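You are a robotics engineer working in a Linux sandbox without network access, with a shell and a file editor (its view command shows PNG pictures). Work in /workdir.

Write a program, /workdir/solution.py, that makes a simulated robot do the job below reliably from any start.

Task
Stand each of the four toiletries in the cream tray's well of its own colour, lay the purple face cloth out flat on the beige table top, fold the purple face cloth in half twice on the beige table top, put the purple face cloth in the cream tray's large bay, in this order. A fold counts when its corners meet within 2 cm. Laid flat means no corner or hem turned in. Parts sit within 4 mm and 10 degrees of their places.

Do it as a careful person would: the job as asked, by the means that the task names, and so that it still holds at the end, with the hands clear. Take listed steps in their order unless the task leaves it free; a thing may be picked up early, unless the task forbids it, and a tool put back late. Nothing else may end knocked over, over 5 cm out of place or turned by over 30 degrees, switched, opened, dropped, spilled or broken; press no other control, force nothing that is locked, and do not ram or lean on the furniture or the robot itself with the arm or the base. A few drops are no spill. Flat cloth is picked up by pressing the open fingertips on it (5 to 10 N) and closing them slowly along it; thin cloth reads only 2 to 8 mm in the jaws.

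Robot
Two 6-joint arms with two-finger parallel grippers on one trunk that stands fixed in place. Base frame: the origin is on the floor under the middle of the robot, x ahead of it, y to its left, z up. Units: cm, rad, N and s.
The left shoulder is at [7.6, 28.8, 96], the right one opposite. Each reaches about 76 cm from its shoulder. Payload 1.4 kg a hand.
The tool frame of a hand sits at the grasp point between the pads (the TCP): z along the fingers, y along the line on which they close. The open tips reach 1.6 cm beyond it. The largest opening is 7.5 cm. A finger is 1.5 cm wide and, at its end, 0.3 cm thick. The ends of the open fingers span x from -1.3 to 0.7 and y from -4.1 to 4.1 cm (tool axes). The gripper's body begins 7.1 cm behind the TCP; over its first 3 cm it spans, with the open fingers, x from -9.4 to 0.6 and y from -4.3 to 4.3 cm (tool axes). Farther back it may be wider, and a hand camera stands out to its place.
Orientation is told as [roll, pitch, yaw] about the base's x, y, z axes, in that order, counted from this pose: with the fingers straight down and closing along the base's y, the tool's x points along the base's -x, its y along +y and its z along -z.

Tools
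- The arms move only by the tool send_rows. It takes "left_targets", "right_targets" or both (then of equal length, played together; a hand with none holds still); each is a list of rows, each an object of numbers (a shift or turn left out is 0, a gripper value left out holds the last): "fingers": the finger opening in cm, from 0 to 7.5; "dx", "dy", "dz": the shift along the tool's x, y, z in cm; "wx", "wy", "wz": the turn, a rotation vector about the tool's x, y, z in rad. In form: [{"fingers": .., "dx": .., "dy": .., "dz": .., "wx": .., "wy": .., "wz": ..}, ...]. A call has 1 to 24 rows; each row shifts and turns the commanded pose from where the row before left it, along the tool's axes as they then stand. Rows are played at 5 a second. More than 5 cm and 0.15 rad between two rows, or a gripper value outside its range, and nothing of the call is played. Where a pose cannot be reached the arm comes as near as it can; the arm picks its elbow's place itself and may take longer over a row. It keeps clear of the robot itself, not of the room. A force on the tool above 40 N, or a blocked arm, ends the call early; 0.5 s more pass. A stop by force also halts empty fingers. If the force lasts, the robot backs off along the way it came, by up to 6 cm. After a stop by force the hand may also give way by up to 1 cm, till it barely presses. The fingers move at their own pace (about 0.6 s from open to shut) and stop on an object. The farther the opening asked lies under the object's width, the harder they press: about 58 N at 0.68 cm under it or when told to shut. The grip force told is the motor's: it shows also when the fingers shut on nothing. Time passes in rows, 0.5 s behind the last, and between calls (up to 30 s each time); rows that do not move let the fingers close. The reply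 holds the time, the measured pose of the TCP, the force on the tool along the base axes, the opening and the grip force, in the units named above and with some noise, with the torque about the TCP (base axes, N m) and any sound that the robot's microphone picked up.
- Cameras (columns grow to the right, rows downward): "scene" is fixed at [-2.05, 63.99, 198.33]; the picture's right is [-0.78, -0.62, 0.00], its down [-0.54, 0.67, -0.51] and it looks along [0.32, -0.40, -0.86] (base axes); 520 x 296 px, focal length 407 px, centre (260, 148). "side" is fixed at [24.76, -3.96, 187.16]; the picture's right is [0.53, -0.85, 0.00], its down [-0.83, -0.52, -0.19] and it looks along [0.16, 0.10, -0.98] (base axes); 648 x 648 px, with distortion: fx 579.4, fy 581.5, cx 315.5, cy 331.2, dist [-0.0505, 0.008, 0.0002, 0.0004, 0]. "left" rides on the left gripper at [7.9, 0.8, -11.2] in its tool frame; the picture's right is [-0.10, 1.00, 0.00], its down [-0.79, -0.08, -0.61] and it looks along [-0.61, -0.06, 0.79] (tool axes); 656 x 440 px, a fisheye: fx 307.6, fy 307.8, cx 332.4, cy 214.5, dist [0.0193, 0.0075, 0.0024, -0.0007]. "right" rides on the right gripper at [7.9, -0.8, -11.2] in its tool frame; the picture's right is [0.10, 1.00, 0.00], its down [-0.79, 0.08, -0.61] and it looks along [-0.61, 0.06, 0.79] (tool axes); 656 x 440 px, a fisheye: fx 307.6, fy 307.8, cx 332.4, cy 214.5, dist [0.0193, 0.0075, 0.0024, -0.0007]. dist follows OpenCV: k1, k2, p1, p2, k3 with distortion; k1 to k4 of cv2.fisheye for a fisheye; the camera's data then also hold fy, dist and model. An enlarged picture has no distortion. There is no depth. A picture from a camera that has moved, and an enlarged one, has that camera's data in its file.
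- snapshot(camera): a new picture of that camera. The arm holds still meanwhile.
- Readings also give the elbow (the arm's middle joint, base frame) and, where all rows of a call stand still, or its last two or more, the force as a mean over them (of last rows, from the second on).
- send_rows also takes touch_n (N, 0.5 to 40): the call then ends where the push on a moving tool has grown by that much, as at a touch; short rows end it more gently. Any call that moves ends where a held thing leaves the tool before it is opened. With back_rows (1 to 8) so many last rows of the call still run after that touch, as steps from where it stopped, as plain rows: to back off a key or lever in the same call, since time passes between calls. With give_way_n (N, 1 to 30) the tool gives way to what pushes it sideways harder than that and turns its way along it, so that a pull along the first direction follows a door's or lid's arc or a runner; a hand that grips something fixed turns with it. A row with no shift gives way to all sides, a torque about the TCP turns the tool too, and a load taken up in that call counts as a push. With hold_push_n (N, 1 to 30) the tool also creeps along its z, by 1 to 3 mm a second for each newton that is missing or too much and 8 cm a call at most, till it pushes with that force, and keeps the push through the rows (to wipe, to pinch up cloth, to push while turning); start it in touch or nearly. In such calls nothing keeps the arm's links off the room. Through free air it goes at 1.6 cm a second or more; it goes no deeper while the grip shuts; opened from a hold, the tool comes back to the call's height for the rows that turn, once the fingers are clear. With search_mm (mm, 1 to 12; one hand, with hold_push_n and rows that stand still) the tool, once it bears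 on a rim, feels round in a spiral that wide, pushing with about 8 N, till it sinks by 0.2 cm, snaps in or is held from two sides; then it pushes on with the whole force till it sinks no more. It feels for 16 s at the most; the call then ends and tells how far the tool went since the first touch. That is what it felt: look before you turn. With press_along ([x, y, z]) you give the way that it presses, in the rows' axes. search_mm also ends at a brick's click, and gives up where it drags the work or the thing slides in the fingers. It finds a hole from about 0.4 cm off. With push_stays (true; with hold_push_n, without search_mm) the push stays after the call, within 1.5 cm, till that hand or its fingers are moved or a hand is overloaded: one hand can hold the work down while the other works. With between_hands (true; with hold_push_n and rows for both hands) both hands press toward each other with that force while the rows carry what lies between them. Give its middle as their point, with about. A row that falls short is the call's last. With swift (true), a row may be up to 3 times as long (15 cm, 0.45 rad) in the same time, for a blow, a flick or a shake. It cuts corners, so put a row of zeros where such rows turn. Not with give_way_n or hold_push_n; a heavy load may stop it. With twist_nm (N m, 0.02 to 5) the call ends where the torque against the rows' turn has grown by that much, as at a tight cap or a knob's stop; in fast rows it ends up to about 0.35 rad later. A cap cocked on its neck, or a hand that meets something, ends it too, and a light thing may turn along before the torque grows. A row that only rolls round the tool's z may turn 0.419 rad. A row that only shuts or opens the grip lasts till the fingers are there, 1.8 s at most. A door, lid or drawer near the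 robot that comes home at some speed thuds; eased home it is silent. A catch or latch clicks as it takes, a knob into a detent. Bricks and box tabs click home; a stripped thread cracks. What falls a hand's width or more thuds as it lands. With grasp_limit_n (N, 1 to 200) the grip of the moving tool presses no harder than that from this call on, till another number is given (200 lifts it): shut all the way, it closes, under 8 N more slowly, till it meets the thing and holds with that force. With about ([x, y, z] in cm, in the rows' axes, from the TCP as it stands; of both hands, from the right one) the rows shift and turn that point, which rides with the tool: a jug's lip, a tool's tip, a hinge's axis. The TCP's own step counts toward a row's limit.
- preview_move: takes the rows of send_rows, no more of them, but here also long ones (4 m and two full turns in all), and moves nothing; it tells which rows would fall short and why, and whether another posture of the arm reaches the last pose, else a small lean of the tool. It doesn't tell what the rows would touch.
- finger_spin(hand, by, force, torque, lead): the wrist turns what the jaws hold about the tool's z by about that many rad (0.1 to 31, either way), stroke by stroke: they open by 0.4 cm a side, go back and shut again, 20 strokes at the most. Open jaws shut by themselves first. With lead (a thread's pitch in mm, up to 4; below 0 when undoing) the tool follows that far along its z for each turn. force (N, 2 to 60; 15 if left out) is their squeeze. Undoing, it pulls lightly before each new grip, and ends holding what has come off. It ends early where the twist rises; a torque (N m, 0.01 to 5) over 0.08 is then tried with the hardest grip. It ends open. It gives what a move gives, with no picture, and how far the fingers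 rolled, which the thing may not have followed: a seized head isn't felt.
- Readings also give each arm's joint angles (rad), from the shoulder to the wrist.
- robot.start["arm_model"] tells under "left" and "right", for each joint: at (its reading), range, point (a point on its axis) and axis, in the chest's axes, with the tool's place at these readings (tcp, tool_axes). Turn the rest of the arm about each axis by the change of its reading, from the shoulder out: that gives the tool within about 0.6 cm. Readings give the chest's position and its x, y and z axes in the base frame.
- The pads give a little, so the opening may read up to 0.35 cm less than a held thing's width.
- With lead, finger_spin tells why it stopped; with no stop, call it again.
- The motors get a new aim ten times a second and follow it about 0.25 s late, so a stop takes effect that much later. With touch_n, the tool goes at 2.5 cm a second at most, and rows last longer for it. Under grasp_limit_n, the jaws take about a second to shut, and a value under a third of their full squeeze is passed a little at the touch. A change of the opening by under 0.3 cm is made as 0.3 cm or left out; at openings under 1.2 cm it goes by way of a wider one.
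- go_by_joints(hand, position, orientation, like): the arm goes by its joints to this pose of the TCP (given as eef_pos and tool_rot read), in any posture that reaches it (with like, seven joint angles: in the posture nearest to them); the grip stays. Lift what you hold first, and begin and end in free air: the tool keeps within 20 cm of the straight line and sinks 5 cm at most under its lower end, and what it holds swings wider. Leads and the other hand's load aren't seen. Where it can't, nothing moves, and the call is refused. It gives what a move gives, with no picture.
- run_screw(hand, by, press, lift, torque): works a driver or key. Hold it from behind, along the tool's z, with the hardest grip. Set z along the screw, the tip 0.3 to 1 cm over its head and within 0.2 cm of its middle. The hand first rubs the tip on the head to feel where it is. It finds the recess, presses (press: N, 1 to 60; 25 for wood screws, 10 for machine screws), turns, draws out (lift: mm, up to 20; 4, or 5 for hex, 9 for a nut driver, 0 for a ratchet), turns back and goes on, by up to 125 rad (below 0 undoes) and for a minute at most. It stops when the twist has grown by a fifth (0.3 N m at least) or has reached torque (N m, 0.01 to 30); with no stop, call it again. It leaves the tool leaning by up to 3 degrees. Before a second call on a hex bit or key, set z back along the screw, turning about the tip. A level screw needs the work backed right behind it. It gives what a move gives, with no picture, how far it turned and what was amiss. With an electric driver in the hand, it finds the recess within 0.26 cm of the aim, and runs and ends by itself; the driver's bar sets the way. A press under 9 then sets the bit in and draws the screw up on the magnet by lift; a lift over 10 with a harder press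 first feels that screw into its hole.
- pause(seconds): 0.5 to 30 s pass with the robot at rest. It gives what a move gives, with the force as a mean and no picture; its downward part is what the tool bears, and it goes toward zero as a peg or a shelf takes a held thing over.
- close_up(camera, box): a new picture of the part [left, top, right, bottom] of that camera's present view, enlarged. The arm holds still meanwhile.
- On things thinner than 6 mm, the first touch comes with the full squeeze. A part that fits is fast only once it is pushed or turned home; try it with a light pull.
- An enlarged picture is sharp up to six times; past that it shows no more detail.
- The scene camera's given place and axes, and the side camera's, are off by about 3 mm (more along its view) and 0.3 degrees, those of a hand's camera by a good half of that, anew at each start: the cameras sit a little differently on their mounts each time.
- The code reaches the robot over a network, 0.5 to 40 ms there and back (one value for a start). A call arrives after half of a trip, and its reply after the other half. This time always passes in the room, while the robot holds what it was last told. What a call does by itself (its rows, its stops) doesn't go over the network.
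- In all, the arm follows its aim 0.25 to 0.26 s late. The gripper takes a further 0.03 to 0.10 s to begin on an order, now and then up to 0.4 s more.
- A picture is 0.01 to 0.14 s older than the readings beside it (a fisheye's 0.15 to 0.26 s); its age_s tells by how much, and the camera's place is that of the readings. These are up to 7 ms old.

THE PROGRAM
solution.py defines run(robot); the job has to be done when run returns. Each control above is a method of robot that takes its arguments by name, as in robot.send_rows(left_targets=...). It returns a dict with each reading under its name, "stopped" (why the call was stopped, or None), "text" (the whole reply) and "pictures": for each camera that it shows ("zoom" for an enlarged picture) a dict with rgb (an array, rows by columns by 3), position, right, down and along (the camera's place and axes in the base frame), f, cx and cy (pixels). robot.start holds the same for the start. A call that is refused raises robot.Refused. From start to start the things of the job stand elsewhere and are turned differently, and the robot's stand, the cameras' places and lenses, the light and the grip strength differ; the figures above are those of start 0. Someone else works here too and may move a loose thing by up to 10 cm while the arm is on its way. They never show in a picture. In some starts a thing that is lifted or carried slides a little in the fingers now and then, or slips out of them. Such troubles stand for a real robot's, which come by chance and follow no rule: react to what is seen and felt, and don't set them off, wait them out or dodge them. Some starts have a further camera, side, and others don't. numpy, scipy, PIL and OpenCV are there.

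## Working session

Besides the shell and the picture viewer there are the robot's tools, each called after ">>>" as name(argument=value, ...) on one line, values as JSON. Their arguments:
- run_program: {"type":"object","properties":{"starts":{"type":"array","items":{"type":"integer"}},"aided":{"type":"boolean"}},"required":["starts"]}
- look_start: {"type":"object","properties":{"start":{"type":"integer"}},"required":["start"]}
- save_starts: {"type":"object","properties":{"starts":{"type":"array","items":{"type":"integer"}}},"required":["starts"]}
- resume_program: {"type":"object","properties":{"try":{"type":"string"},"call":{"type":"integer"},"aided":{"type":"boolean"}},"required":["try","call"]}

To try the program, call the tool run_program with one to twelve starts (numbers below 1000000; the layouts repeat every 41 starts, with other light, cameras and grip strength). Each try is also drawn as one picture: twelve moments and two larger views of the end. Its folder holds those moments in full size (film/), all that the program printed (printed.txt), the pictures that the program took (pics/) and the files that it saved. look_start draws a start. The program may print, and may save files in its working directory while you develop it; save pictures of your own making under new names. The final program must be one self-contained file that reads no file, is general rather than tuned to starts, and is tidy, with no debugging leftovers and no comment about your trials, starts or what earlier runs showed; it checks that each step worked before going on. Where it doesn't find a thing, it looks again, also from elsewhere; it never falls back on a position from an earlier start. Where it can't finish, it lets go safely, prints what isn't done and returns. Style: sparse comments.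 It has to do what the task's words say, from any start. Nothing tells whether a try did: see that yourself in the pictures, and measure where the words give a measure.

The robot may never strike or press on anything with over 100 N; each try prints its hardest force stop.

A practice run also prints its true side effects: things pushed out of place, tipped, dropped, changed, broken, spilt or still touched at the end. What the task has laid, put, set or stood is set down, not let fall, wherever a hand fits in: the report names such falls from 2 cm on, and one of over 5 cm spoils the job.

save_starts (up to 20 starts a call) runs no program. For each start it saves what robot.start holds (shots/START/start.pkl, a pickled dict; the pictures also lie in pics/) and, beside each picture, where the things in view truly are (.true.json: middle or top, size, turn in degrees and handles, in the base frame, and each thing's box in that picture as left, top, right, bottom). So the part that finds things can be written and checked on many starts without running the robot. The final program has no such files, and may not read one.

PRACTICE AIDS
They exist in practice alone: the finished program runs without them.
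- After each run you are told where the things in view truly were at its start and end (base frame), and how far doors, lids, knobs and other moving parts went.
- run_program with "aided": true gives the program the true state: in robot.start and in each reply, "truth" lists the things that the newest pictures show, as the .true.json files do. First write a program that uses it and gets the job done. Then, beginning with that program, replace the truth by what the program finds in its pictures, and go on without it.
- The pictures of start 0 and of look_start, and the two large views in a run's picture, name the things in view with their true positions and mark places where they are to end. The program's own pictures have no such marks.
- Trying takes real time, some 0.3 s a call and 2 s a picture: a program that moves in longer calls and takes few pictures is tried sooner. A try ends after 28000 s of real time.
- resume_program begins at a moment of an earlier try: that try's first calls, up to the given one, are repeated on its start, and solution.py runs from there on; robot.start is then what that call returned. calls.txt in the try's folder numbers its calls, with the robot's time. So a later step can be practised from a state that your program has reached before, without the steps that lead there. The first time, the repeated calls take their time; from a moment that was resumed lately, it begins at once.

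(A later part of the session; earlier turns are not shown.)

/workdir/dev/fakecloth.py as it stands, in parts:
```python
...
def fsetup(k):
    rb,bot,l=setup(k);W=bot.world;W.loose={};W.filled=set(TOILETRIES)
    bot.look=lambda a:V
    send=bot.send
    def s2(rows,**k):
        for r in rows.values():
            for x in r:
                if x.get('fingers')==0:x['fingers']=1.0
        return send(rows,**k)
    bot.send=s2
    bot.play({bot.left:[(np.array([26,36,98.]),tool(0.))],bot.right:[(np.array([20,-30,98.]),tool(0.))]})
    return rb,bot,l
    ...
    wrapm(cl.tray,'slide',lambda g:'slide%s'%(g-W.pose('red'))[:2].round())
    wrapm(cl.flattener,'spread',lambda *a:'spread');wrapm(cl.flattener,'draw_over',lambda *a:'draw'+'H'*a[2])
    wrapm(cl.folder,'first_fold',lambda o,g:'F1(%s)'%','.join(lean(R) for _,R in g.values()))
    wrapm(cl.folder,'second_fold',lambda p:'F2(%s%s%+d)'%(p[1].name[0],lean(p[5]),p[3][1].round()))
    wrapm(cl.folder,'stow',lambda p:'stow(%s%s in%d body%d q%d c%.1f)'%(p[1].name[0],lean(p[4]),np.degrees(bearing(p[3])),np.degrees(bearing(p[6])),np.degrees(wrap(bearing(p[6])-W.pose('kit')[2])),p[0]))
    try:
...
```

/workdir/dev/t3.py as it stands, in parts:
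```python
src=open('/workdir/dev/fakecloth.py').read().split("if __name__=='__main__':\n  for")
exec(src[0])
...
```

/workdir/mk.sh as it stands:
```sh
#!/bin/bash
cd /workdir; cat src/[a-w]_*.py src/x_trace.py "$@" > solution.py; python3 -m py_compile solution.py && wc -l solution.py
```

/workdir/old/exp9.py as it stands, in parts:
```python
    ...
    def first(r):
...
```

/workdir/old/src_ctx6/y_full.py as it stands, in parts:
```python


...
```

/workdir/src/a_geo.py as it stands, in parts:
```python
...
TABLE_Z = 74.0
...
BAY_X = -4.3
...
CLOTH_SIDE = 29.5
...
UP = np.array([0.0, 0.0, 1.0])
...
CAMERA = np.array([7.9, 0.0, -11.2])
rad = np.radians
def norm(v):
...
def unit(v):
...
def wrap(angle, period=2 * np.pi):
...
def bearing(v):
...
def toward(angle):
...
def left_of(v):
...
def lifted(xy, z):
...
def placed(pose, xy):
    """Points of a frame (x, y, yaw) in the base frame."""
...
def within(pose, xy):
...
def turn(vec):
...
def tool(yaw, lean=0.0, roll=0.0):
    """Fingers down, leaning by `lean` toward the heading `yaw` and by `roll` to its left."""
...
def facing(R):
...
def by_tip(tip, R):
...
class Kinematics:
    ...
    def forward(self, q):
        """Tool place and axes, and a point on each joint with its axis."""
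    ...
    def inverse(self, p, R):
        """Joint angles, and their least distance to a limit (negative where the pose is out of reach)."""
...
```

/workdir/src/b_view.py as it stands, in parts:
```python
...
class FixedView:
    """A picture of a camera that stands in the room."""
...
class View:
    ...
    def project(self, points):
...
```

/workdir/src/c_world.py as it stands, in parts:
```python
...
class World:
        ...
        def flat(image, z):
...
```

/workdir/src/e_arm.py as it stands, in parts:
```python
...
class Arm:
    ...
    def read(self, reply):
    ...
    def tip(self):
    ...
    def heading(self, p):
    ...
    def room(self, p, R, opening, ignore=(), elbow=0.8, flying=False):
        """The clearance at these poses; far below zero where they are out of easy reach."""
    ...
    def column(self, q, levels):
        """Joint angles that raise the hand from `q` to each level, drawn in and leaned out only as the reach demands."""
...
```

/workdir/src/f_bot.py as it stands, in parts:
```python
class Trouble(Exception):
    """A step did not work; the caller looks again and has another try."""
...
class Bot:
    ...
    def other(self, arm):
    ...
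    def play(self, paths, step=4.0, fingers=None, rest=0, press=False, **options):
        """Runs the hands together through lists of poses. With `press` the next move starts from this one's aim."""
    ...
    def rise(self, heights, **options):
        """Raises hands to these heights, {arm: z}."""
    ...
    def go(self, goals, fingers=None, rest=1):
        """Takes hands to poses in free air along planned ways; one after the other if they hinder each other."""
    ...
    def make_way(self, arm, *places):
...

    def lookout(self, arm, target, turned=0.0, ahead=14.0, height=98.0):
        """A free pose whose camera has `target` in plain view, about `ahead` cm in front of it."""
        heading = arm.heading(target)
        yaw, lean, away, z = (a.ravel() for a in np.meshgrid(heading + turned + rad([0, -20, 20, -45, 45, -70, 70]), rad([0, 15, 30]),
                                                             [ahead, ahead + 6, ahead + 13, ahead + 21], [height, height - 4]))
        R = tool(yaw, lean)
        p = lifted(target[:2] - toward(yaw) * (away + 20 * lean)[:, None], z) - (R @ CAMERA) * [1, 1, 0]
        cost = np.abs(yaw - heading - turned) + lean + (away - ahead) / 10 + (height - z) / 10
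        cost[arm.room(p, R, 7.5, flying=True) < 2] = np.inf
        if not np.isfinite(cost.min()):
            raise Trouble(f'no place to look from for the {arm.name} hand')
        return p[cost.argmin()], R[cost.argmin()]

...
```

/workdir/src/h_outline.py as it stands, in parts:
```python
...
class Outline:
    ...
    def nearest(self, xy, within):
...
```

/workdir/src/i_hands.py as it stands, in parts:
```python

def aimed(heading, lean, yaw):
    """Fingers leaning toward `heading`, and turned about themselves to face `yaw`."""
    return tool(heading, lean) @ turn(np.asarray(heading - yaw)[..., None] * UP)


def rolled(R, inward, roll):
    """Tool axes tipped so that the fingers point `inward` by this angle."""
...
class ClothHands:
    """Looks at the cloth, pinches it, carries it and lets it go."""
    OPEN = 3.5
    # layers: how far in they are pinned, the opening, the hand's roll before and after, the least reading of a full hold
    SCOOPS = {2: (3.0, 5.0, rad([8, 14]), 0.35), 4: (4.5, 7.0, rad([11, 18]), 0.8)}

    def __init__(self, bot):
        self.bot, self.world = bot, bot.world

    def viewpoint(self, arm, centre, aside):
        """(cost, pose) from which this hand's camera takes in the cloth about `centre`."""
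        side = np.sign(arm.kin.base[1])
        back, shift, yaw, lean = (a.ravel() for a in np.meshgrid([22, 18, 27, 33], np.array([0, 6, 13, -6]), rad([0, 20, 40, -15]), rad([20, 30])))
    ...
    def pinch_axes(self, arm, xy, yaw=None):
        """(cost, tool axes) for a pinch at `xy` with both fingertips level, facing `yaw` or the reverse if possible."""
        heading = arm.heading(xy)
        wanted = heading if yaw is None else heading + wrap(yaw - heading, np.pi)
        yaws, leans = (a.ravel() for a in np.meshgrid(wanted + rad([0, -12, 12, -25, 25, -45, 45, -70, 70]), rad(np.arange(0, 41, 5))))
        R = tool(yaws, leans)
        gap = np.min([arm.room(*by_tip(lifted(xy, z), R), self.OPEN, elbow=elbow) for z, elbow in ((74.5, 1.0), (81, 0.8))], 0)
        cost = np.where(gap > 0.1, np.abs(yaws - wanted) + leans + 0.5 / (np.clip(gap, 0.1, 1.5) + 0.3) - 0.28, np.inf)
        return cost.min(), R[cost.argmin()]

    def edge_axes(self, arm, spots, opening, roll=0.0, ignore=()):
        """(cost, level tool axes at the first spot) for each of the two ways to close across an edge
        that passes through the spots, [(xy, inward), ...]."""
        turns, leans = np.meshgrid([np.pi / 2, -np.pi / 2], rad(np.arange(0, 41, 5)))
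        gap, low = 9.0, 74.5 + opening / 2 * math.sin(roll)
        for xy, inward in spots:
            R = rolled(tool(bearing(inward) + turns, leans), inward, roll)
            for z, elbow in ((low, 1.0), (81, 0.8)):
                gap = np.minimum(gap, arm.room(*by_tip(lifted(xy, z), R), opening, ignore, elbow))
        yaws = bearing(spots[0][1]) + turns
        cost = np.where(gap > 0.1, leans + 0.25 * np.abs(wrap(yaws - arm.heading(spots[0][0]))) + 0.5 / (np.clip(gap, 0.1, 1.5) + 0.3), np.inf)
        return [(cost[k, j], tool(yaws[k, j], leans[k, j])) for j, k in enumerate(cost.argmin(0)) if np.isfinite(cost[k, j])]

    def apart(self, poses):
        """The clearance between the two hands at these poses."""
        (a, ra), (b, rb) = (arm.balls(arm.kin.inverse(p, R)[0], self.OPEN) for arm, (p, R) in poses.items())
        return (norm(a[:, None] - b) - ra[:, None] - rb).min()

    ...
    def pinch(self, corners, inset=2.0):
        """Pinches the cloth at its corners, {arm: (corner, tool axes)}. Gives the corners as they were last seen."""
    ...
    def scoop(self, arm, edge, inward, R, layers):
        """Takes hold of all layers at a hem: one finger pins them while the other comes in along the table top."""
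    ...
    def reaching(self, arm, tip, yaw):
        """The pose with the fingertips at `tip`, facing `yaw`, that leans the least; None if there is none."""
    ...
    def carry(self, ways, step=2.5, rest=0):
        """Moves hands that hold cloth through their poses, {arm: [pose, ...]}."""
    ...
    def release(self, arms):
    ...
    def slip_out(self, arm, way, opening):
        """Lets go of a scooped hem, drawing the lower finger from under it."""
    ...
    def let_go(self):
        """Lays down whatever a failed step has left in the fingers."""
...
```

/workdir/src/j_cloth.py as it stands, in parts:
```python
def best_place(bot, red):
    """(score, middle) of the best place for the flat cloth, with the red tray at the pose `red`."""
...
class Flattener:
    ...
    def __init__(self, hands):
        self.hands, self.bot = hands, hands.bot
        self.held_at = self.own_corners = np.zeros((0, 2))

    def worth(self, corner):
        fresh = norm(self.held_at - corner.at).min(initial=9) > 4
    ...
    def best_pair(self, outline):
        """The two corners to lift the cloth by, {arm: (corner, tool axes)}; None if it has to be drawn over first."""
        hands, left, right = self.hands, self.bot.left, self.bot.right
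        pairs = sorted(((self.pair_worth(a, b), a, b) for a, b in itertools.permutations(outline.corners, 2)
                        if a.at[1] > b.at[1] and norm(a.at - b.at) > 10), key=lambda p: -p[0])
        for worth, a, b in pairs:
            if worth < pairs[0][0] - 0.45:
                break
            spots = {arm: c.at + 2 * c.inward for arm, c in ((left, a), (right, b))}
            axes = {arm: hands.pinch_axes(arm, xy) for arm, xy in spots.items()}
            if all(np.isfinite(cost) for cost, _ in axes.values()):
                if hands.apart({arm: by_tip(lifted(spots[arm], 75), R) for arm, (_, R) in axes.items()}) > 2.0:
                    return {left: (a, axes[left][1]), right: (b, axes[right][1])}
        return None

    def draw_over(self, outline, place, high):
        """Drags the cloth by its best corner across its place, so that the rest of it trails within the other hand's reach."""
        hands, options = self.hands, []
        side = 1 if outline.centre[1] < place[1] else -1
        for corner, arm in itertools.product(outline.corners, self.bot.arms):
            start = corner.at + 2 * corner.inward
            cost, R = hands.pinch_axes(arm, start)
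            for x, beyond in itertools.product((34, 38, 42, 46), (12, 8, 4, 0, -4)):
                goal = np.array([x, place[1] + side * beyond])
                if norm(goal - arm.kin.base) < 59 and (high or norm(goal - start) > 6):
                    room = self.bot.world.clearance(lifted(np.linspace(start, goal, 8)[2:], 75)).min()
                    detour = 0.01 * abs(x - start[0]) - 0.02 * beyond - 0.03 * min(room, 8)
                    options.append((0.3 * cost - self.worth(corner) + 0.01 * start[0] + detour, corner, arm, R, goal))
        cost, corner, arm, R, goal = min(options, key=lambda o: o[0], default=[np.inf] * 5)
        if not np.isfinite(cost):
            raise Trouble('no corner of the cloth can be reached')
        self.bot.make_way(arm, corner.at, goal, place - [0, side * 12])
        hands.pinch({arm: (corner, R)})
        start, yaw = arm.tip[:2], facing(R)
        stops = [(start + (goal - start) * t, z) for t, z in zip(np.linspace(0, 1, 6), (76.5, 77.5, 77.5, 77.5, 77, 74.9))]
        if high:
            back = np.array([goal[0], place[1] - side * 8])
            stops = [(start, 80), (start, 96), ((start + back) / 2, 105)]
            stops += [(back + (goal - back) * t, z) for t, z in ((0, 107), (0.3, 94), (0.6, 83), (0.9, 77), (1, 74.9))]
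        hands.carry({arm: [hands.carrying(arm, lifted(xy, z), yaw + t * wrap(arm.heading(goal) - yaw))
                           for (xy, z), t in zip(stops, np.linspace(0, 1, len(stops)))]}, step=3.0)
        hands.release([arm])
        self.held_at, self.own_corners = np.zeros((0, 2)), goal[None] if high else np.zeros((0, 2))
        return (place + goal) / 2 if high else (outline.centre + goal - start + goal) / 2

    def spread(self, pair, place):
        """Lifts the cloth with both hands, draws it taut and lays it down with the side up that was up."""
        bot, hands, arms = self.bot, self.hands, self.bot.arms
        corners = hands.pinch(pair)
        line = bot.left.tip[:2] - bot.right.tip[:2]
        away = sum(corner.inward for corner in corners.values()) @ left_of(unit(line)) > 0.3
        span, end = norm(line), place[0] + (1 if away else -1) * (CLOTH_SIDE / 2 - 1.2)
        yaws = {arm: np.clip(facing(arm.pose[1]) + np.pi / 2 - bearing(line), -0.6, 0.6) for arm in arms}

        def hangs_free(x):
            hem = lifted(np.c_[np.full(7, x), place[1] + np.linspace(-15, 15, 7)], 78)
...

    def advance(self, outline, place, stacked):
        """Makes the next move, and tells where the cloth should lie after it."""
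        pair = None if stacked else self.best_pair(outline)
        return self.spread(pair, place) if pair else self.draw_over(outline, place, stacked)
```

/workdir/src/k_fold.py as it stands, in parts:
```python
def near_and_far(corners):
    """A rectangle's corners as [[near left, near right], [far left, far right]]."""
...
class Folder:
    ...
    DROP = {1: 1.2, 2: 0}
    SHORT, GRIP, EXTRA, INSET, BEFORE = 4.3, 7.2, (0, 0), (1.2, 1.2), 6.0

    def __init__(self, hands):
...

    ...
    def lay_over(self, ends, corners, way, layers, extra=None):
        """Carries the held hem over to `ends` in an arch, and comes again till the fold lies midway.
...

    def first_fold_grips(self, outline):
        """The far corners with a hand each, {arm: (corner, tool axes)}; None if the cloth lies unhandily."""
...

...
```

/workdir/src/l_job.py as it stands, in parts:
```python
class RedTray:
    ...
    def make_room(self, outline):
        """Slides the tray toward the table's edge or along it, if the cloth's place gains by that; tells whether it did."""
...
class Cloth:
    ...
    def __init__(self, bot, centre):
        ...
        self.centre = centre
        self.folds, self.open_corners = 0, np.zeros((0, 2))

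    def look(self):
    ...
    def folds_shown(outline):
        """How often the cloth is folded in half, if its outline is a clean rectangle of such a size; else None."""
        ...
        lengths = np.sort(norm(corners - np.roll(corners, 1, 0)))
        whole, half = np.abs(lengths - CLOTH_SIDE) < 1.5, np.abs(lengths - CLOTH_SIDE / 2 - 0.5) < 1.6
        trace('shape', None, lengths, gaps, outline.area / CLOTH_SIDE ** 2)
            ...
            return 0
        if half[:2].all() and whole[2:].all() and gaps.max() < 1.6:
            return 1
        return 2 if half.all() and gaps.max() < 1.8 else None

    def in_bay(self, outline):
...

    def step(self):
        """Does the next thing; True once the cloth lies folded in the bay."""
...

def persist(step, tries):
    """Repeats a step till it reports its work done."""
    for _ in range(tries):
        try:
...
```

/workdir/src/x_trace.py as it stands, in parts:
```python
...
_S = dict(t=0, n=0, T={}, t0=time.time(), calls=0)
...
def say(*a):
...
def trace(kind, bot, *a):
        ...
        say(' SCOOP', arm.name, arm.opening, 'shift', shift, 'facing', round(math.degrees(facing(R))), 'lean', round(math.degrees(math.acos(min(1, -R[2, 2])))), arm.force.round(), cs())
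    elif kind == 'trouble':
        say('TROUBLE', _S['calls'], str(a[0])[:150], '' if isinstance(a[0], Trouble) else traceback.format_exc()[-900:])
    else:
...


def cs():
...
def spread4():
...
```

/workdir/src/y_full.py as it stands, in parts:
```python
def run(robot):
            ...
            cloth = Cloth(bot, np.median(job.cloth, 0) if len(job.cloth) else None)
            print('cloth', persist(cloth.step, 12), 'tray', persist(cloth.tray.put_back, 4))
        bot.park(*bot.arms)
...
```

```bash
cd /workdir && mkdir -p old/src_ctx8 && cp src/*.py old/src_ctx8/ && python3 - <<'E'
s=open('src/k_fold.py').read()
a=s.index("    def first_fold_grips"); 
new='''    def first_fold_plan(self, outline):
        """({arm: (far corner, tool axes)}, the side that the second fold will lift); None if the cloth lies unhandily."""
        near, far = near_and_far(outline.box()[0])
        ahead, grips = unit((far - near).sum(0)), {}
        for arm, start, end, side in zip(self.bot.arms, far, near, (1, -1)):
            corner = outline.nearest(start, 2.0)
            if corner is None or abs(bearing(ahead)) > 0.4:
                return None
            cost, R = self.hands.pinch_axes(arm, corner.at + 1.6 * corner.inward, bearing(ahead) - side * np.pi / 4)
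            last = self.hands.reaching(arm, lifted(end + 3.5 * ahead - side * left_of(ahead), 77), facing(R))
            if not np.isfinite(cost) or last is None or arm.room(*last, self.hands.OPEN) < 0.1:
                return None
            grips[arm] = corner, R
        halved = np.r_[near, (near + far) / 2]
        plans = [(plan[0], side) for side in (0, 1) for plan in self.second_fold_plans(halved, side)]
        return (grips, min(plans)[1]) if plans else None

    def first_fold(self, outline, grips, lifted_side):
        """The upper layer is laid a little toward the side that stays, as the second fold will push it out at the other."""
        bot, hands = self.bot, self.hands
        near, far = near_and_far(outline.box()[0])
        ahead = unit((far - near).sum(0))
        hands.pinch(grips, 1.6)
        corners = {arm: (corner, -side * left_of(ahead)) for arm, corner, side in zip(bot.arms, near, (1, -1))}
        order = bot.arms[::-1] if lifted_side else bot.arms
        extra, inset = dict(zip(order, self.EXTRA)), dict(zip(order, self.INSET))
        ends = {arm: corner + (self.SHORT + 2 * extra[arm]) * ahead + inset[arm] * along for arm, (corner, along) in corners.items()}
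        self.lay_over(ends, corners, ahead, 1, extra)
        hands.release(bot.arms)
        return near

    def second_fold_plans(self, corners, side):
        """(cost, arm, place on the hem to lift, way to the other hem, that hem's corners, tool axes), the best first."""
        hands, plans = self.hands, []
        start, end = near_and_far(corners).transpose(1, 0, 2)[[side, 1 - side]]
        pin, opening, rolls, _ = hands.SCOOPS[2]
        edge, way = start[0] + self.GRIP * unit(start[1] - start[0]), unit((end - start).sum(0))
        for arm in self.bot.arms:
            for cost, R in hands.edge_axes(arm, [(edge + (pin - opening / 2) * way, way)], opening, rolls[0]):
                last = hands.reaching(arm, lifted(end.mean(0) - 3 * way, 76.8), facing(R))
                if last and math.cos(facing(R)) > 0 and arm.room(*last, 6.0) > 0.2:
                    plans.append((cost + math.acos(min(-last[1][2, 2], 1)), arm, edge, way, end, R))
        stowing = self.stow_plans(np.r_[end, ((start + end) / 2)[::-1]], end[0]) if plans else []
        return sorted([(cost + (0.5 * stowing[0][0] if stowing else 3), *rest) for cost, *rest in plans], key=lambda plan: plan[0])

    def second_fold(self, plan):
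        bot, hands = self.bot, self.hands
        _, arm, edge, way, end, R = plan
        bot.make_way(arm, edge, end[0])
        hands.scoop(arm, edge, way, R, 2)
        along = unit(end[1] - end[0])
        self.lay_over({arm: end[0] + (self.GRIP - self.NEARER) * along - self.BEFORE * way}, {arm: (end[0], along)}, -way, 2)
        hands.slip_out(arm, 3 * way, 6.0)
        return end[:1]

    def stow_plans(self, corners, open_corner):
        """(cost, arm, place on an open hem, inward, tool axes, the same for the bay with the hand's roll there), the best first."""
        hands, kit, plans = self.hands, self.world.pose('kit'), []
        pin, opening, rolls, _ = hands.SCOOPS[4]
        k, centre, bay = norm(corners - open_corner).argmin(), corners.mean(0), placed(kit, [BAY_X, 0])
        arms = [arm for arm in self.bot.arms if norm(bay - arm.kin.base) < 62]
        for arm, j, side in itertools.product(arms, (k - 1, (k + 1) % 4), (1, -1)):
            along = unit(corners[j] - corners[k])
            edge = corners[k] + 6.5 * along
            inward = left_of(along) * np.sign(left_of(along) @ (centre - edge))
            stops = [(pin - opening / 2, z, rolls[0], opening) for z in (75.5, 81)] + [(pin + s, z, rolls[1], 1) for s, z in self.LIFT]
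            taking = hands.leans(arm, edge, inward, side, stops)
            for quarter, roll in itertools.product((1, -1), rad([30, 20, 10])) if np.isfinite(taking).any() else ():
                body = toward(kit[2] + quarter * np.pi / 2)
                end = bay - 1.3 * body - (centre - edge) @ left_of(inward) * left_of(body)
                laying = hands.leans(arm, end, body, side, [(s, z, roll, 3) for s, z in self.LAY[::2] + [(-6, 76.6), (-6, 81)]])
                cost = taking[:, None] + laying + np.abs(LEANS[:, None] - LEANS) + 3 * (rolls[1] - roll) + 0.5 * (abs(inward[0]) < 0.7)
                if np.isfinite(cost.min()):
                    R, bay_R = (tool(bearing(way) + side * np.pi / 2, LEANS[i]) for way, i in zip((inward, body), divmod(cost.argmin(), len(LEANS))))
                    plans.append((cost.min(), arm, edge, inward, R, end, body, rolled(bay_R, body, roll)))
        return sorted(plans, key=lambda plan: plan[0])

    def stow(self, plan):
        """Carries the stack by an open hem, lays it out along the bay and strokes that hem flat."""
        bot, hands, kit = self.bot, self.hands, self.world.pose('kit')
        _, arm, edge, inward, R, end, body, bay_R = plan

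        def along(xy, way, axes, stops):
            return [by_tip(lifted(xy + s * way, z), axes) for s, z in stops]

        bot.make_way(arm, edge, end)
        hands.scoop(arm, edge, inward, R, 4)
        lift = along(arm.tip[:2], inward, rolled(R, inward, hands.SCOOPS[4][2][1]), self.LIFT)
        up, down = (arm.column(arm.kin.inverse(*pose)[0], np.array([95, 98, 101])) for pose in (lift[-1], *along(end, body, bay_R, self.LAY[:1])))
        over = np.linspace(up[-1], down[-1], 12)
        hands.carry({arm: lift + list(zip(*arm.kin.forward(np.r_[up[:-1], over])[:2]))}, 3.0, 2)
        bot.look(arm)
        moved = self.world.pose('kit')
        shift, turned = placed(moved, within(kit, end)) - end, wrap(moved[2] - kit[2])
        end, body, bay_R = end + shift, toward(bearing(body) + turned), turn(turned * UP) @ bay_R
        down = [(p + lifted(shift, 0), axes) for p, axes in zip(*arm.kin.forward(down[::-1])[:2])]
        hands.carry({arm: down + along(end, body, bay_R, self.LAY)}, 2.0, 1)
        trace('laid', bot, {arm: end})
        bot.play({arm: along(end, body, bay_R, [(-1, 76.3)])}, fingers=3.0, rest=2)
        bot.play({arm: along(end, body, bay_R, [(-3.5, 76.5), (-6, 76.7)])}, step=1.5)
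        bot.rise({arm: arm.pose[0][2] + 7}, step=2.5)
'''
s=s[:a]+new
s=s.replace("SHORT, GRIP, EXTRA, INSET, BEFORE = 4.3, 7.2, (0, 0), (1.2, 1.2), 6.0","""SHORT, GRIP, EXTRA, INSET, BEFORE, NEARER = 4.3, 7.2, (-0.35, 0.3), (3.0, 0.7), 6.0, 0.7
    LIFT = [(0.5, 78), (2, 83), (4, 90)]
    LAY = [(7, 89.4), (6, 84.4), (3, 80), (1, 77.4), (0, 76.2)]""")
open('src/k_fold.py','w').write(s)

s=open('src/i_hands.py').read()
s=s.replace("4: (4.5, 7.0, rad([11, 18]), 0.8)}","4: (3.8, 6.0, rad([20, 30]), 0.7)}")
s=s.replace('''    def apart(self, poses):''','''    def leans(self, arm, xy, inward, side, stops):
        """What each of the LEANS costs a hand that closes across a hem and passes the stops, (way inward, height, roll, opening)."""
        yaw, gap = bearing(inward) + side * np.pi / 2, np.full(len(LEANS), 9.0)
        for s, z, roll, opening in stops:
            if gap.max() > 0.1:
                pose = by_tip(lifted(xy + s * inward, z), rolled(tool(yaw, LEANS), inward, roll))
                gap = np.minimum(gap, arm.room(*pose, opening, elbow=1.0 if z < 80 else 0.8))
        return np.where(gap > 0.1, LEANS + 0.15 * abs(wrap(yaw - arm.heading(xy))) + 0.5 / (np.clip(gap, 0.1, 1.5) + 0.3), np.inf)

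    def peek_pose(self, arm, corner, outward):
        """(cost, pose) from which the hand's camera sees a corner closely and from outside."""
        swing, away, lean, z = (a.ravel() for a in np.meshgrid(rad([0, -15, 15, -30, 30]), [3, 0, 6, -3], rad([0, 12, 24]), [81.0, 84, 88]))
        yaw = bearing(-outward) + swing
        p, R = by_tip(lifted(corner - away[:, None] * toward(yaw), z), tool(yaw, lean))
        eye = p + R @ CAMERA - lifted(corner, TABLE_Z + 1)
        cost = np.abs(swing) + 2 * np.abs(np.arctan2(norm(eye[:, :2]), eye[:, 2]) - 0.55) + (z - 81) / 15 + 0.3 * lean
        cost[arm.room(p, R, 7.5, flying=True) < 1] = np.inf
        return cost.min(), (p[cost.argmin()], R[cost.argmin()])

    def peek(self, corners):
        """Enlarged views of corners, [(xy, outward), ...]."""
        bot, views = self.bot, []
        choices = [min(((*self.peek_pose(arm, *corner), arm) for arm in bot.arms), key=lambda choice: choice[0]) for corner in corners]
        if not all(np.isfinite(cost) for cost, _, _ in choices):
            raise Trouble('a corner cannot be looked at')
        together = len({arm for _, _, arm in choices}) == 2
        if together:
            bot.go({arm: pose for _, pose, arm in choices}, fingers=7.5, rest=2)
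        for (xy, outward), (_, pose, arm) in zip(corners, choices):
            if not together:
                bot.make_way(arm, xy)
                bot.go({arm: pose}, fingers=7.5, rest=2)
            views.append(bot.enlarge(arm, lifted(xy - 2 * outward, TABLE_Z + 1), 6.0))
            trace('peek', bot, views[-1], xy, outward)
        return views

    def apart(self, poses):''')
s=s.replace('''

def aimed(''','''LEANS = rad(np.arange(0, 41, 5))


def aimed(''',1)
s='\n\n'+s.lstrip('\n')
s=s.replace("np.meshgrid([np.pi / 2, -np.pi / 2], rad(np.arange(0, 41, 5)))","np.meshgrid([np.pi / 2, -np.pi / 2], LEANS)").replace("rad([0, -12, 12, -25, 25, -45, 45, -70, 70]), rad(np.arange(0, 41, 5))))","rad([0, -12, 12, -25, 25, -45, 45, -70, 70]), LEANS))")
open('src/i_hands.py','w').write(s)

s=open('src/f_bot.py').read()
s=s.replace('''    def lookout(self''','''    def enlarge(self, arm, point, half):
        """A sharp picture of what lies within `half` cm of a point."""
        view = self.look(arm)
        uv, size = view.project(point), half * view.focal[0] / norm(point - view.origin)
        box = np.clip([uv - size, uv + size], 0, view.raw.shape[1::-1]).astype(int).ravel().tolist()
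        picture = self.robot.close_up(camera=arm.name, box=box)['pictures']['zoom']
        close = FixedView({**picture, 'position': view.origin, **dict(zip(('right', 'down', 'along'), view.axes.T))})
        close.tint = view.tint
        return close

    def lookout(self''')
open('src/f_bot.py','w').write(s)

s=open('src/j_cloth.py').read()
s=s.replace("self.held_at = self.own_corners = np.zeros((0, 2))\n","self.held_at = self.own_corners = np.zeros((0, 2))\n        self.inset = 2.0\n",1)
s=s.replace("c.at + 2 * c.inward for","c.at + self.inset * c.inward for").replace("start = corner.at + 2 * corner.inward","start = corner.at + self.inset * corner.inward")
s=s.replace("hands.pinch({arm: (corner, R)})","hands.pinch({arm: (corner, R)}, self.inset)").replace("corners = hands.pinch(pair)","corners = hands.pinch(pair, self.inset)")
s=s.replace('''    def advance(self, outline, place, stacked):
        """Makes the next move, and tells where the cloth should lie after it."""
''','''    def advance(self, outline, place, folds):
        """Makes the next move, and tells where the cloth should lie after it. Well inside a corner, only the top layer is caught."""
        self.inset, stacked = 4.0 if folds else 2.0, folds == 2
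''')
open('src/j_cloth.py','w').write(s)

s=open('src/l_job.py').read()
s=s.replace("self.folds, self.open_corners = 0, np.zeros((0, 2))","self.folds, self.side, self.open_corners = 0, 0, np.zeros((0, 2))")
s=s.replace("np.abs(lengths - CLOTH_SIDE / 2 - 0.5) < 1.6","np.abs(lengths - CLOTH_SIDE / 2 - 0.9) < 2.2").replace("gaps.max() < 1.6","gaps.max() < 2.0").replace("gaps.max() < 1.8","gaps.max() < 2.4")
a=s.index("    def step(self):");b=s.index("\n\ndef persist")
s=s[:a]+'''    def inspect(self, outline):
        corners = outline.box()[0]
        spots = []
        for xy in self.open_corners:
            k = norm(corners - xy).argmin()
            spots.append((corners[k], unit(unit(corners[k] - corners[k - 1]) + unit(corners[k] - corners[k - 3]))))
        self.hands.peek(spots)
        return True

    def step(self):
        """Does the next thing; True once the cloth lies folded in the bay."""
        self.hands.let_go()
        outline = self.look()
        shown, corners = self.folds_shown(outline), outline.box()[0]
        trace('stage', self.bot, self.folds, shown, self.side)
        if self.folds == 2 and self.in_bay(outline):
            return self.inspect(outline)
        if shown == 0:
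            plan = self.folder.first_fold_plan(outline)
            if plan:
                self.folds, self.side = 1, plan[1]
                self.open_corners = self.folder.first_fold(outline, *plan)
                self.centre = (outline.centre + self.open_corners.mean(0)) / 2
                return False
        if shown == 1 and self.folds and self.inspect(outline):
            plans = self.folder.second_fold_plans(corners, self.side)
            if plans:
                self.open_corners, self.folds = self.folder.second_fold(plans[0]), 2
                self.centre = (outline.centre + plans[0][4].mean(0)) / 2
                return False
        if shown == 2 and self.folds == 2 and self.inspect(outline):
            plans = self.folder.stow_plans(corners, self.open_corners[0])
            if plans:
                self.folder.stow(plans[0])
                _, _, edge, inward, _, end, body, _ = plans[0]
                self.open_corners = placed(np.r_[end - 6.5 * body, bearing(body)], within(np.r_[edge, bearing(inward)], self.open_corners))
                self.centre = placed(self.world.pose('kit'), [BAY_X, 0])
                return False
        if self.tray.make_room(outline):
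            return False
        layered = self.folds if outline.area < (1.2, 0.65, 0.42)[self.folds] * CLOTH_SIDE ** 2 else 0
        if self.folds:
            self.flattener.own_corners, self.folds = self.open_corners, 0
        place = best_place(self.bot, self.world.pose('red') if 'red' in self.world.known else None)[1]
        self.centre = self.flattener.advance(outline, place, layered)
        return False
'''+s[b:]
open('src/l_job.py','w').write(s)

s=open('src/x_trace.py').read()
s=s.replace("    elif kind == 'trouble':","""    elif kind == 'peek':
        v, xy, outward = a; _S['k'] = _S.get('k', 0) + 1; p = dict(v.picture); p['rgb'] = cv2.imencode('.png', p['rgb'][:, :, ::-1])[1]
        pickle.dump(dict(pic=p, C=corners(), at=xy, outward=outward, tint=v.tint, view=_S['n'], stage=_S.get('stage')), open('z%02d.pkl' % _S['k'], 'wb'))
        say(' peek', _S['k'], xy, (v.picture['position'] - lifted(xy, 75)).round(1))
    elif kind == 'stage':
        _S['stage'] = a
        say('STAGE', _S['calls'], *a, corners() is not None and spread4(), cs())
    elif kind == 'trouble':""")
open('src/x_trace.py','w').write(s)

s=open('dev/fakecloth.py').read()
s=s.replace("bot.look=lambda a:V","bot.look=lambda a:V;bot.enlarge=lambda *a:V")
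s=s.replace("lambda o,g:'F1","lambda o,g,s:'F1").replace("'draw'+'H'*a[2]","'draw'+'H'*int(a[2])").replace("q%d c%.1f)'","R%s c%.1f)'").replace("np.degrees(wrap(bearing(p[6])-W.pose('kit')[2])),p[0]","lean(p[7]),p[0]")
open('dev/fakecloth.py','w').write(s)
E
export OMP_NUM_THREADS=1; (python3 dev/fakecloth.py $(seq 0 2 40 | grep -v '^40$') > /tmp/a.txt 2>&1 &  python3 dev/fakecloth.py $(seq 1 2 39 | grep -v '^5$') > /tmp/b.txt 2>&1; wait); cat /tmp/a.txt /tmp/b.txt | sort -n | sed 's/spread//g; s/draw//g' | cut -c1-190
```

```text
0 [43.5 -7.5] -3.4 slide[ 0. -7.] 0.2    F1(29,15) F2(r0+1) stow(l24 in-90 body-74 R29 c2.1) DONE slide[0. 7.] 183 9s
1 [43.5 11. ] -5.3 slide[  0. -13.] 1.1    F1(15,29) F2(l4+1) stow(l0 in0 body-13 R29 c0.9) DONE slide[ 0. 13.] 198 9s
2 [44.5 -2.5] -6.6 slide[  0. -12.] -0.0    F1(24,20) F2(r0+1) stow(l0 in0 body106 R29 c0.7) DONE slide[ 0. 12.] 194 6s
3 [43.5  8.5] -2.0 slide[ 0. -8.] 0.9  TROUBLE the right hand does not reach that far   F1(15,29) F2(l9+1) stow(l0 in-90 body0 R29 c1.2) DONE slide[0. 8.] 188 8s
4 [44.5  0. ] -1.9 slide[ 0. -8.] 1.3    F1(24,24) F2(r0+1) stow(l0 in0 body101 R29 c0.7) DONE slide[0. 8.] 191 9s
6 [44.5  0. ] 1.3 1.3    F1(24,24) F2(l0-1) stow(l0 in0 body11 R29 c0.9) DONE 166 6s
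7 [46.5  2.5] -6.2 slide[  0. -12.] -0.0  TROUBLE the left hand does not reach that far   F1(24,29) F2(l0-1) stow(l0 in0 body102 R30 c0.7) DONE slide[ 0. 12.] 193 9s
8 [44.5  1. ] -1.0 slide[  0. -10.] 1.4    F1(24,24) F2(l0-1) stow(l0 in0 body9 R20 c1.5) DONE slide[ 0. 10.] 191 8s
9 [42.5 13. ] -6.6 slide[  0. -12.] 0.6  TROUBLE the right hand does not reach that far   F1(15,29) F2(l0+1) stow(l0 in-89 body4 R30 c1.4) DONE slide[ 0. 12.] 195 9s
10 [42.5 -0.5] 1.0 1.0    F1(20,20) F2(r0+1) stow(l0 in-90 body9 R29 c1.7) DONE 188 7s
11 [44.5  2.5] 1.2 1.2    F1(20,24) F2(l0-1) stow(l0 in0 body96 R30 c0.7) DONE 175 7s
12 [42.5 12.5] 0.9 0.9    F1(15,29) F2(l0+1) stow(l0 in-90 body-81 R30 c1.3) DONE 172 9s
13 [44.5 -7.5] 0.4 slide[ 0. -2.] 1.1    F1(29,20) F2(r0+1) stow(l0 in0 body15 R29 c0.9) DONE slide[0. 2.] 184 7s
14 [ 42.5 -10. ] -4.4 slide[  0. -13.] 0.8    F1(24,15) F2(r0+1) stow(l0 in-90 body-9 R29 c1.4) DONE slide[ 0. 13.] 185 8s
15 [42.5  6. ] -1.7 slide[  0. -10.] 0.9    F1(15,24) F2(r0+1) stow(l0 in-90 body12 R29 c1.3) DONE slide[ 0. 10.] 216 9s
16 [43.5 11. ] -2.3 slide[  0. -10.] 1.1    F1(15,29) F2(l4+1) stow(l0 in0 body1 R29 c1.0) DONE slide[ 0. 10.] 203 11s
17 [42.5  8.5] -2.4 slide[ 0. -8.] 0.0    F1(15,24) F2(l9+1) stow(l0 in-90 body-9 R29 c1.2) DONE slide[0. 8.] 210 9s
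18 [44.5  0.5] 0.7 slide[ 0. -4.] 1.2    F1(24,24) F2(l0-1) stow(l0 in0 body99 R29 c0.6) DONE slide[0. 4.] 192 10s
19 [42.5  5.5] 0.5 slide[  0. -10.] 1.2    F1(15,24) F2(r0+1) stow(l0 in-90 body12 R9 c2.3) DONE slide[ 0. 10.] 213 10s
20 [44.5  1.5] 0.5 slide[  0. -12.] 1.4    F1(24,24) F2(l0-1) stow(l0 in0 body3 R30 c0.9) DONE slide[ 0. 12.] 198 9s
21 [42.5 13. ] -5.0 slide[ 0. -8.] 0.6    F1(15,29) F2(l0+1) stow(l0 in-89 body21 R29 c1.2) DONE slide[0. 8.] 203 10s
22 [44.5  4.5] -3.7 slide[  0. -11.] 1.2    F1(20,24) F2(l0-1) stow(l0 in0 body78 R30 c0.7) DONE slide[ 0. 11.] 201 7s
23 [43.5  6. ] -0.1 slide[  0. -10.] 1.3  TROUBLE the right hand does not reach that far   F1(20,24) F2(r0+1) stow(l0 in-90 body10 R29 c1.2) DONE slide[ 0. 10.] 189 7s
24 [42.5 12.5] -0.7 -0.7    F1(15,29) F2(l0-1) H  185 10s
25 [44.5 -4. ] -1.4 slide[ 0. -6.] 1.2    F1(24,20) F2(r0+1) stow(l15 in-90 body-77 R31 c1.8) DONE slide[0. 6.] 175 6s
26 [44.5 -6. ] -3.1 slide[ 0. -9.] 1.1    F1(29,20) F2(r0+1) stow(l34 in-90 body-82 R30 c2.6) DONE slide[0. 9.] 184 7s
27 [42.5 12.5] -0.9 slide[ 0. -8.] -0.1  TROUBLE the right hand does not reach that far   F1(15,29) F2(l0-1) stow(l20 in90 body85 R33 c2.6) DONE slide[0. 8.] 179 7s
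28 [44.5 -8. ] 1.1 1.1    F1(29,20) F2(r0+1) stow(l0 in0 body10 R30 c0.9) DONE 160 6s
29 [42.5 13.5] 0.5 0.5  TROUBLE the right hand does not reach that far   F1(15,29) F2(l0+1) stow(l0 in-90 body10 R9 c2.3) DONE 169 6s
30 [43.5 -3. ] -4.9 slide[  0. -10.] -0.1    F1(24,20) F2(l0-1) stow(l0 in0 body71 R29 c0.7) DONE slide[ 0. 10.] 216 8s
31 [44.5  8.5] 1.0 1.0  TROUBLE the right hand does not reach that far   F1(20,29) F2(l0-1) stow(l0 in0 body86 R29 c0.7) DONE 158 6s
32 [44.5  1. ] 0.5 slide[ 0. -7.] 1.4    F1(24,24) F2(l0-1) stow(l0 in0 body79 R29 c0.7) DONE slide[0. 7.] 195 6s
33 [44.5  5.5] 1.0 1.0  TROUBLE the right hand does not reach that far   F1(20,29) F2(l0-1) stow(l0 in0 body163 R9 c1.9) TROUBLE a corner cannot be looked at 158 7s
34 [42.5 13.5] 0.5 0.5    F1(15,29) F2(l0+1) stow(l0 in-90 body-11 R20 c1.7) DONE 176 7s
35 [44.5  5. ] 1.3 1.3    F1(20,24) F2(l0-1) stow(l0 in0 body178 R10 c1.9) TROUBLE a corner cannot be looked at 167 8s
36 [44.5 -6. ] 1.1 1.1    F1(24,20) F2(r0+1) stow(l0 in0 body10 R30 c0.9) DONE 160 6s
37 [42.5  1. ] 0.3 slide[ 0. -5.] 1.0    F1(19,20) F2(r0+1) stow(l0 in-90 body-5 R29 c1.3) DONE slide[0. 5.] 206 8s
38 [44.5  0.5] -1.9 slide[ 0. -8.] 1.3    F1(20,24) F2(l0-1) stow(l0 in0 body91 R29 c0.7) DONE slide[0. 8.] 199 9s
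39 [44.5  5.5] 0.4 slide[ 0. -8.] 1.3    F1(20,29) F2(l0-1) stow(l0 in0 body65 R29 c0.8) DONE slide[0. 8.] 202 7s
```

```bash
cd /workdir && python3 - <<'E'
s=open('src/i_hands.py').read()
s=s.replace("rad([0, -15, 15, -30, 30]), [3, 0, 6, -3]","rad([0, -15, 15, -30, 30, -45, 45, -70, 70]), [3, 0, 6, -3]")
open('src/i_hands.py','w').write(s)
E
export OMP_NUM_THREADS=1; python3 dev/fakecloth.py 33 35 | cut -c1-200; sed -i 's/persist(cloth.step, 12)/persist(cloth.step, 13)/' src/y_full.py; ./mk.sh src/y_full.py
```

```text
33 [44.5  5.5] 1.0 1.0 spread TROUBLE the right hand does not reach that far spread spread F1(20,29) F2(l0-1) stow(l0 in0 body163 R9 c1.9) DONE 165 8s
35 [44.5  5. ] 1.3 1.3 draw spread spread F1(20,24) F2(l0-1) stow(l0 in0 body178 R10 c1.9) DONE 172 8s
2486 solution.py
```

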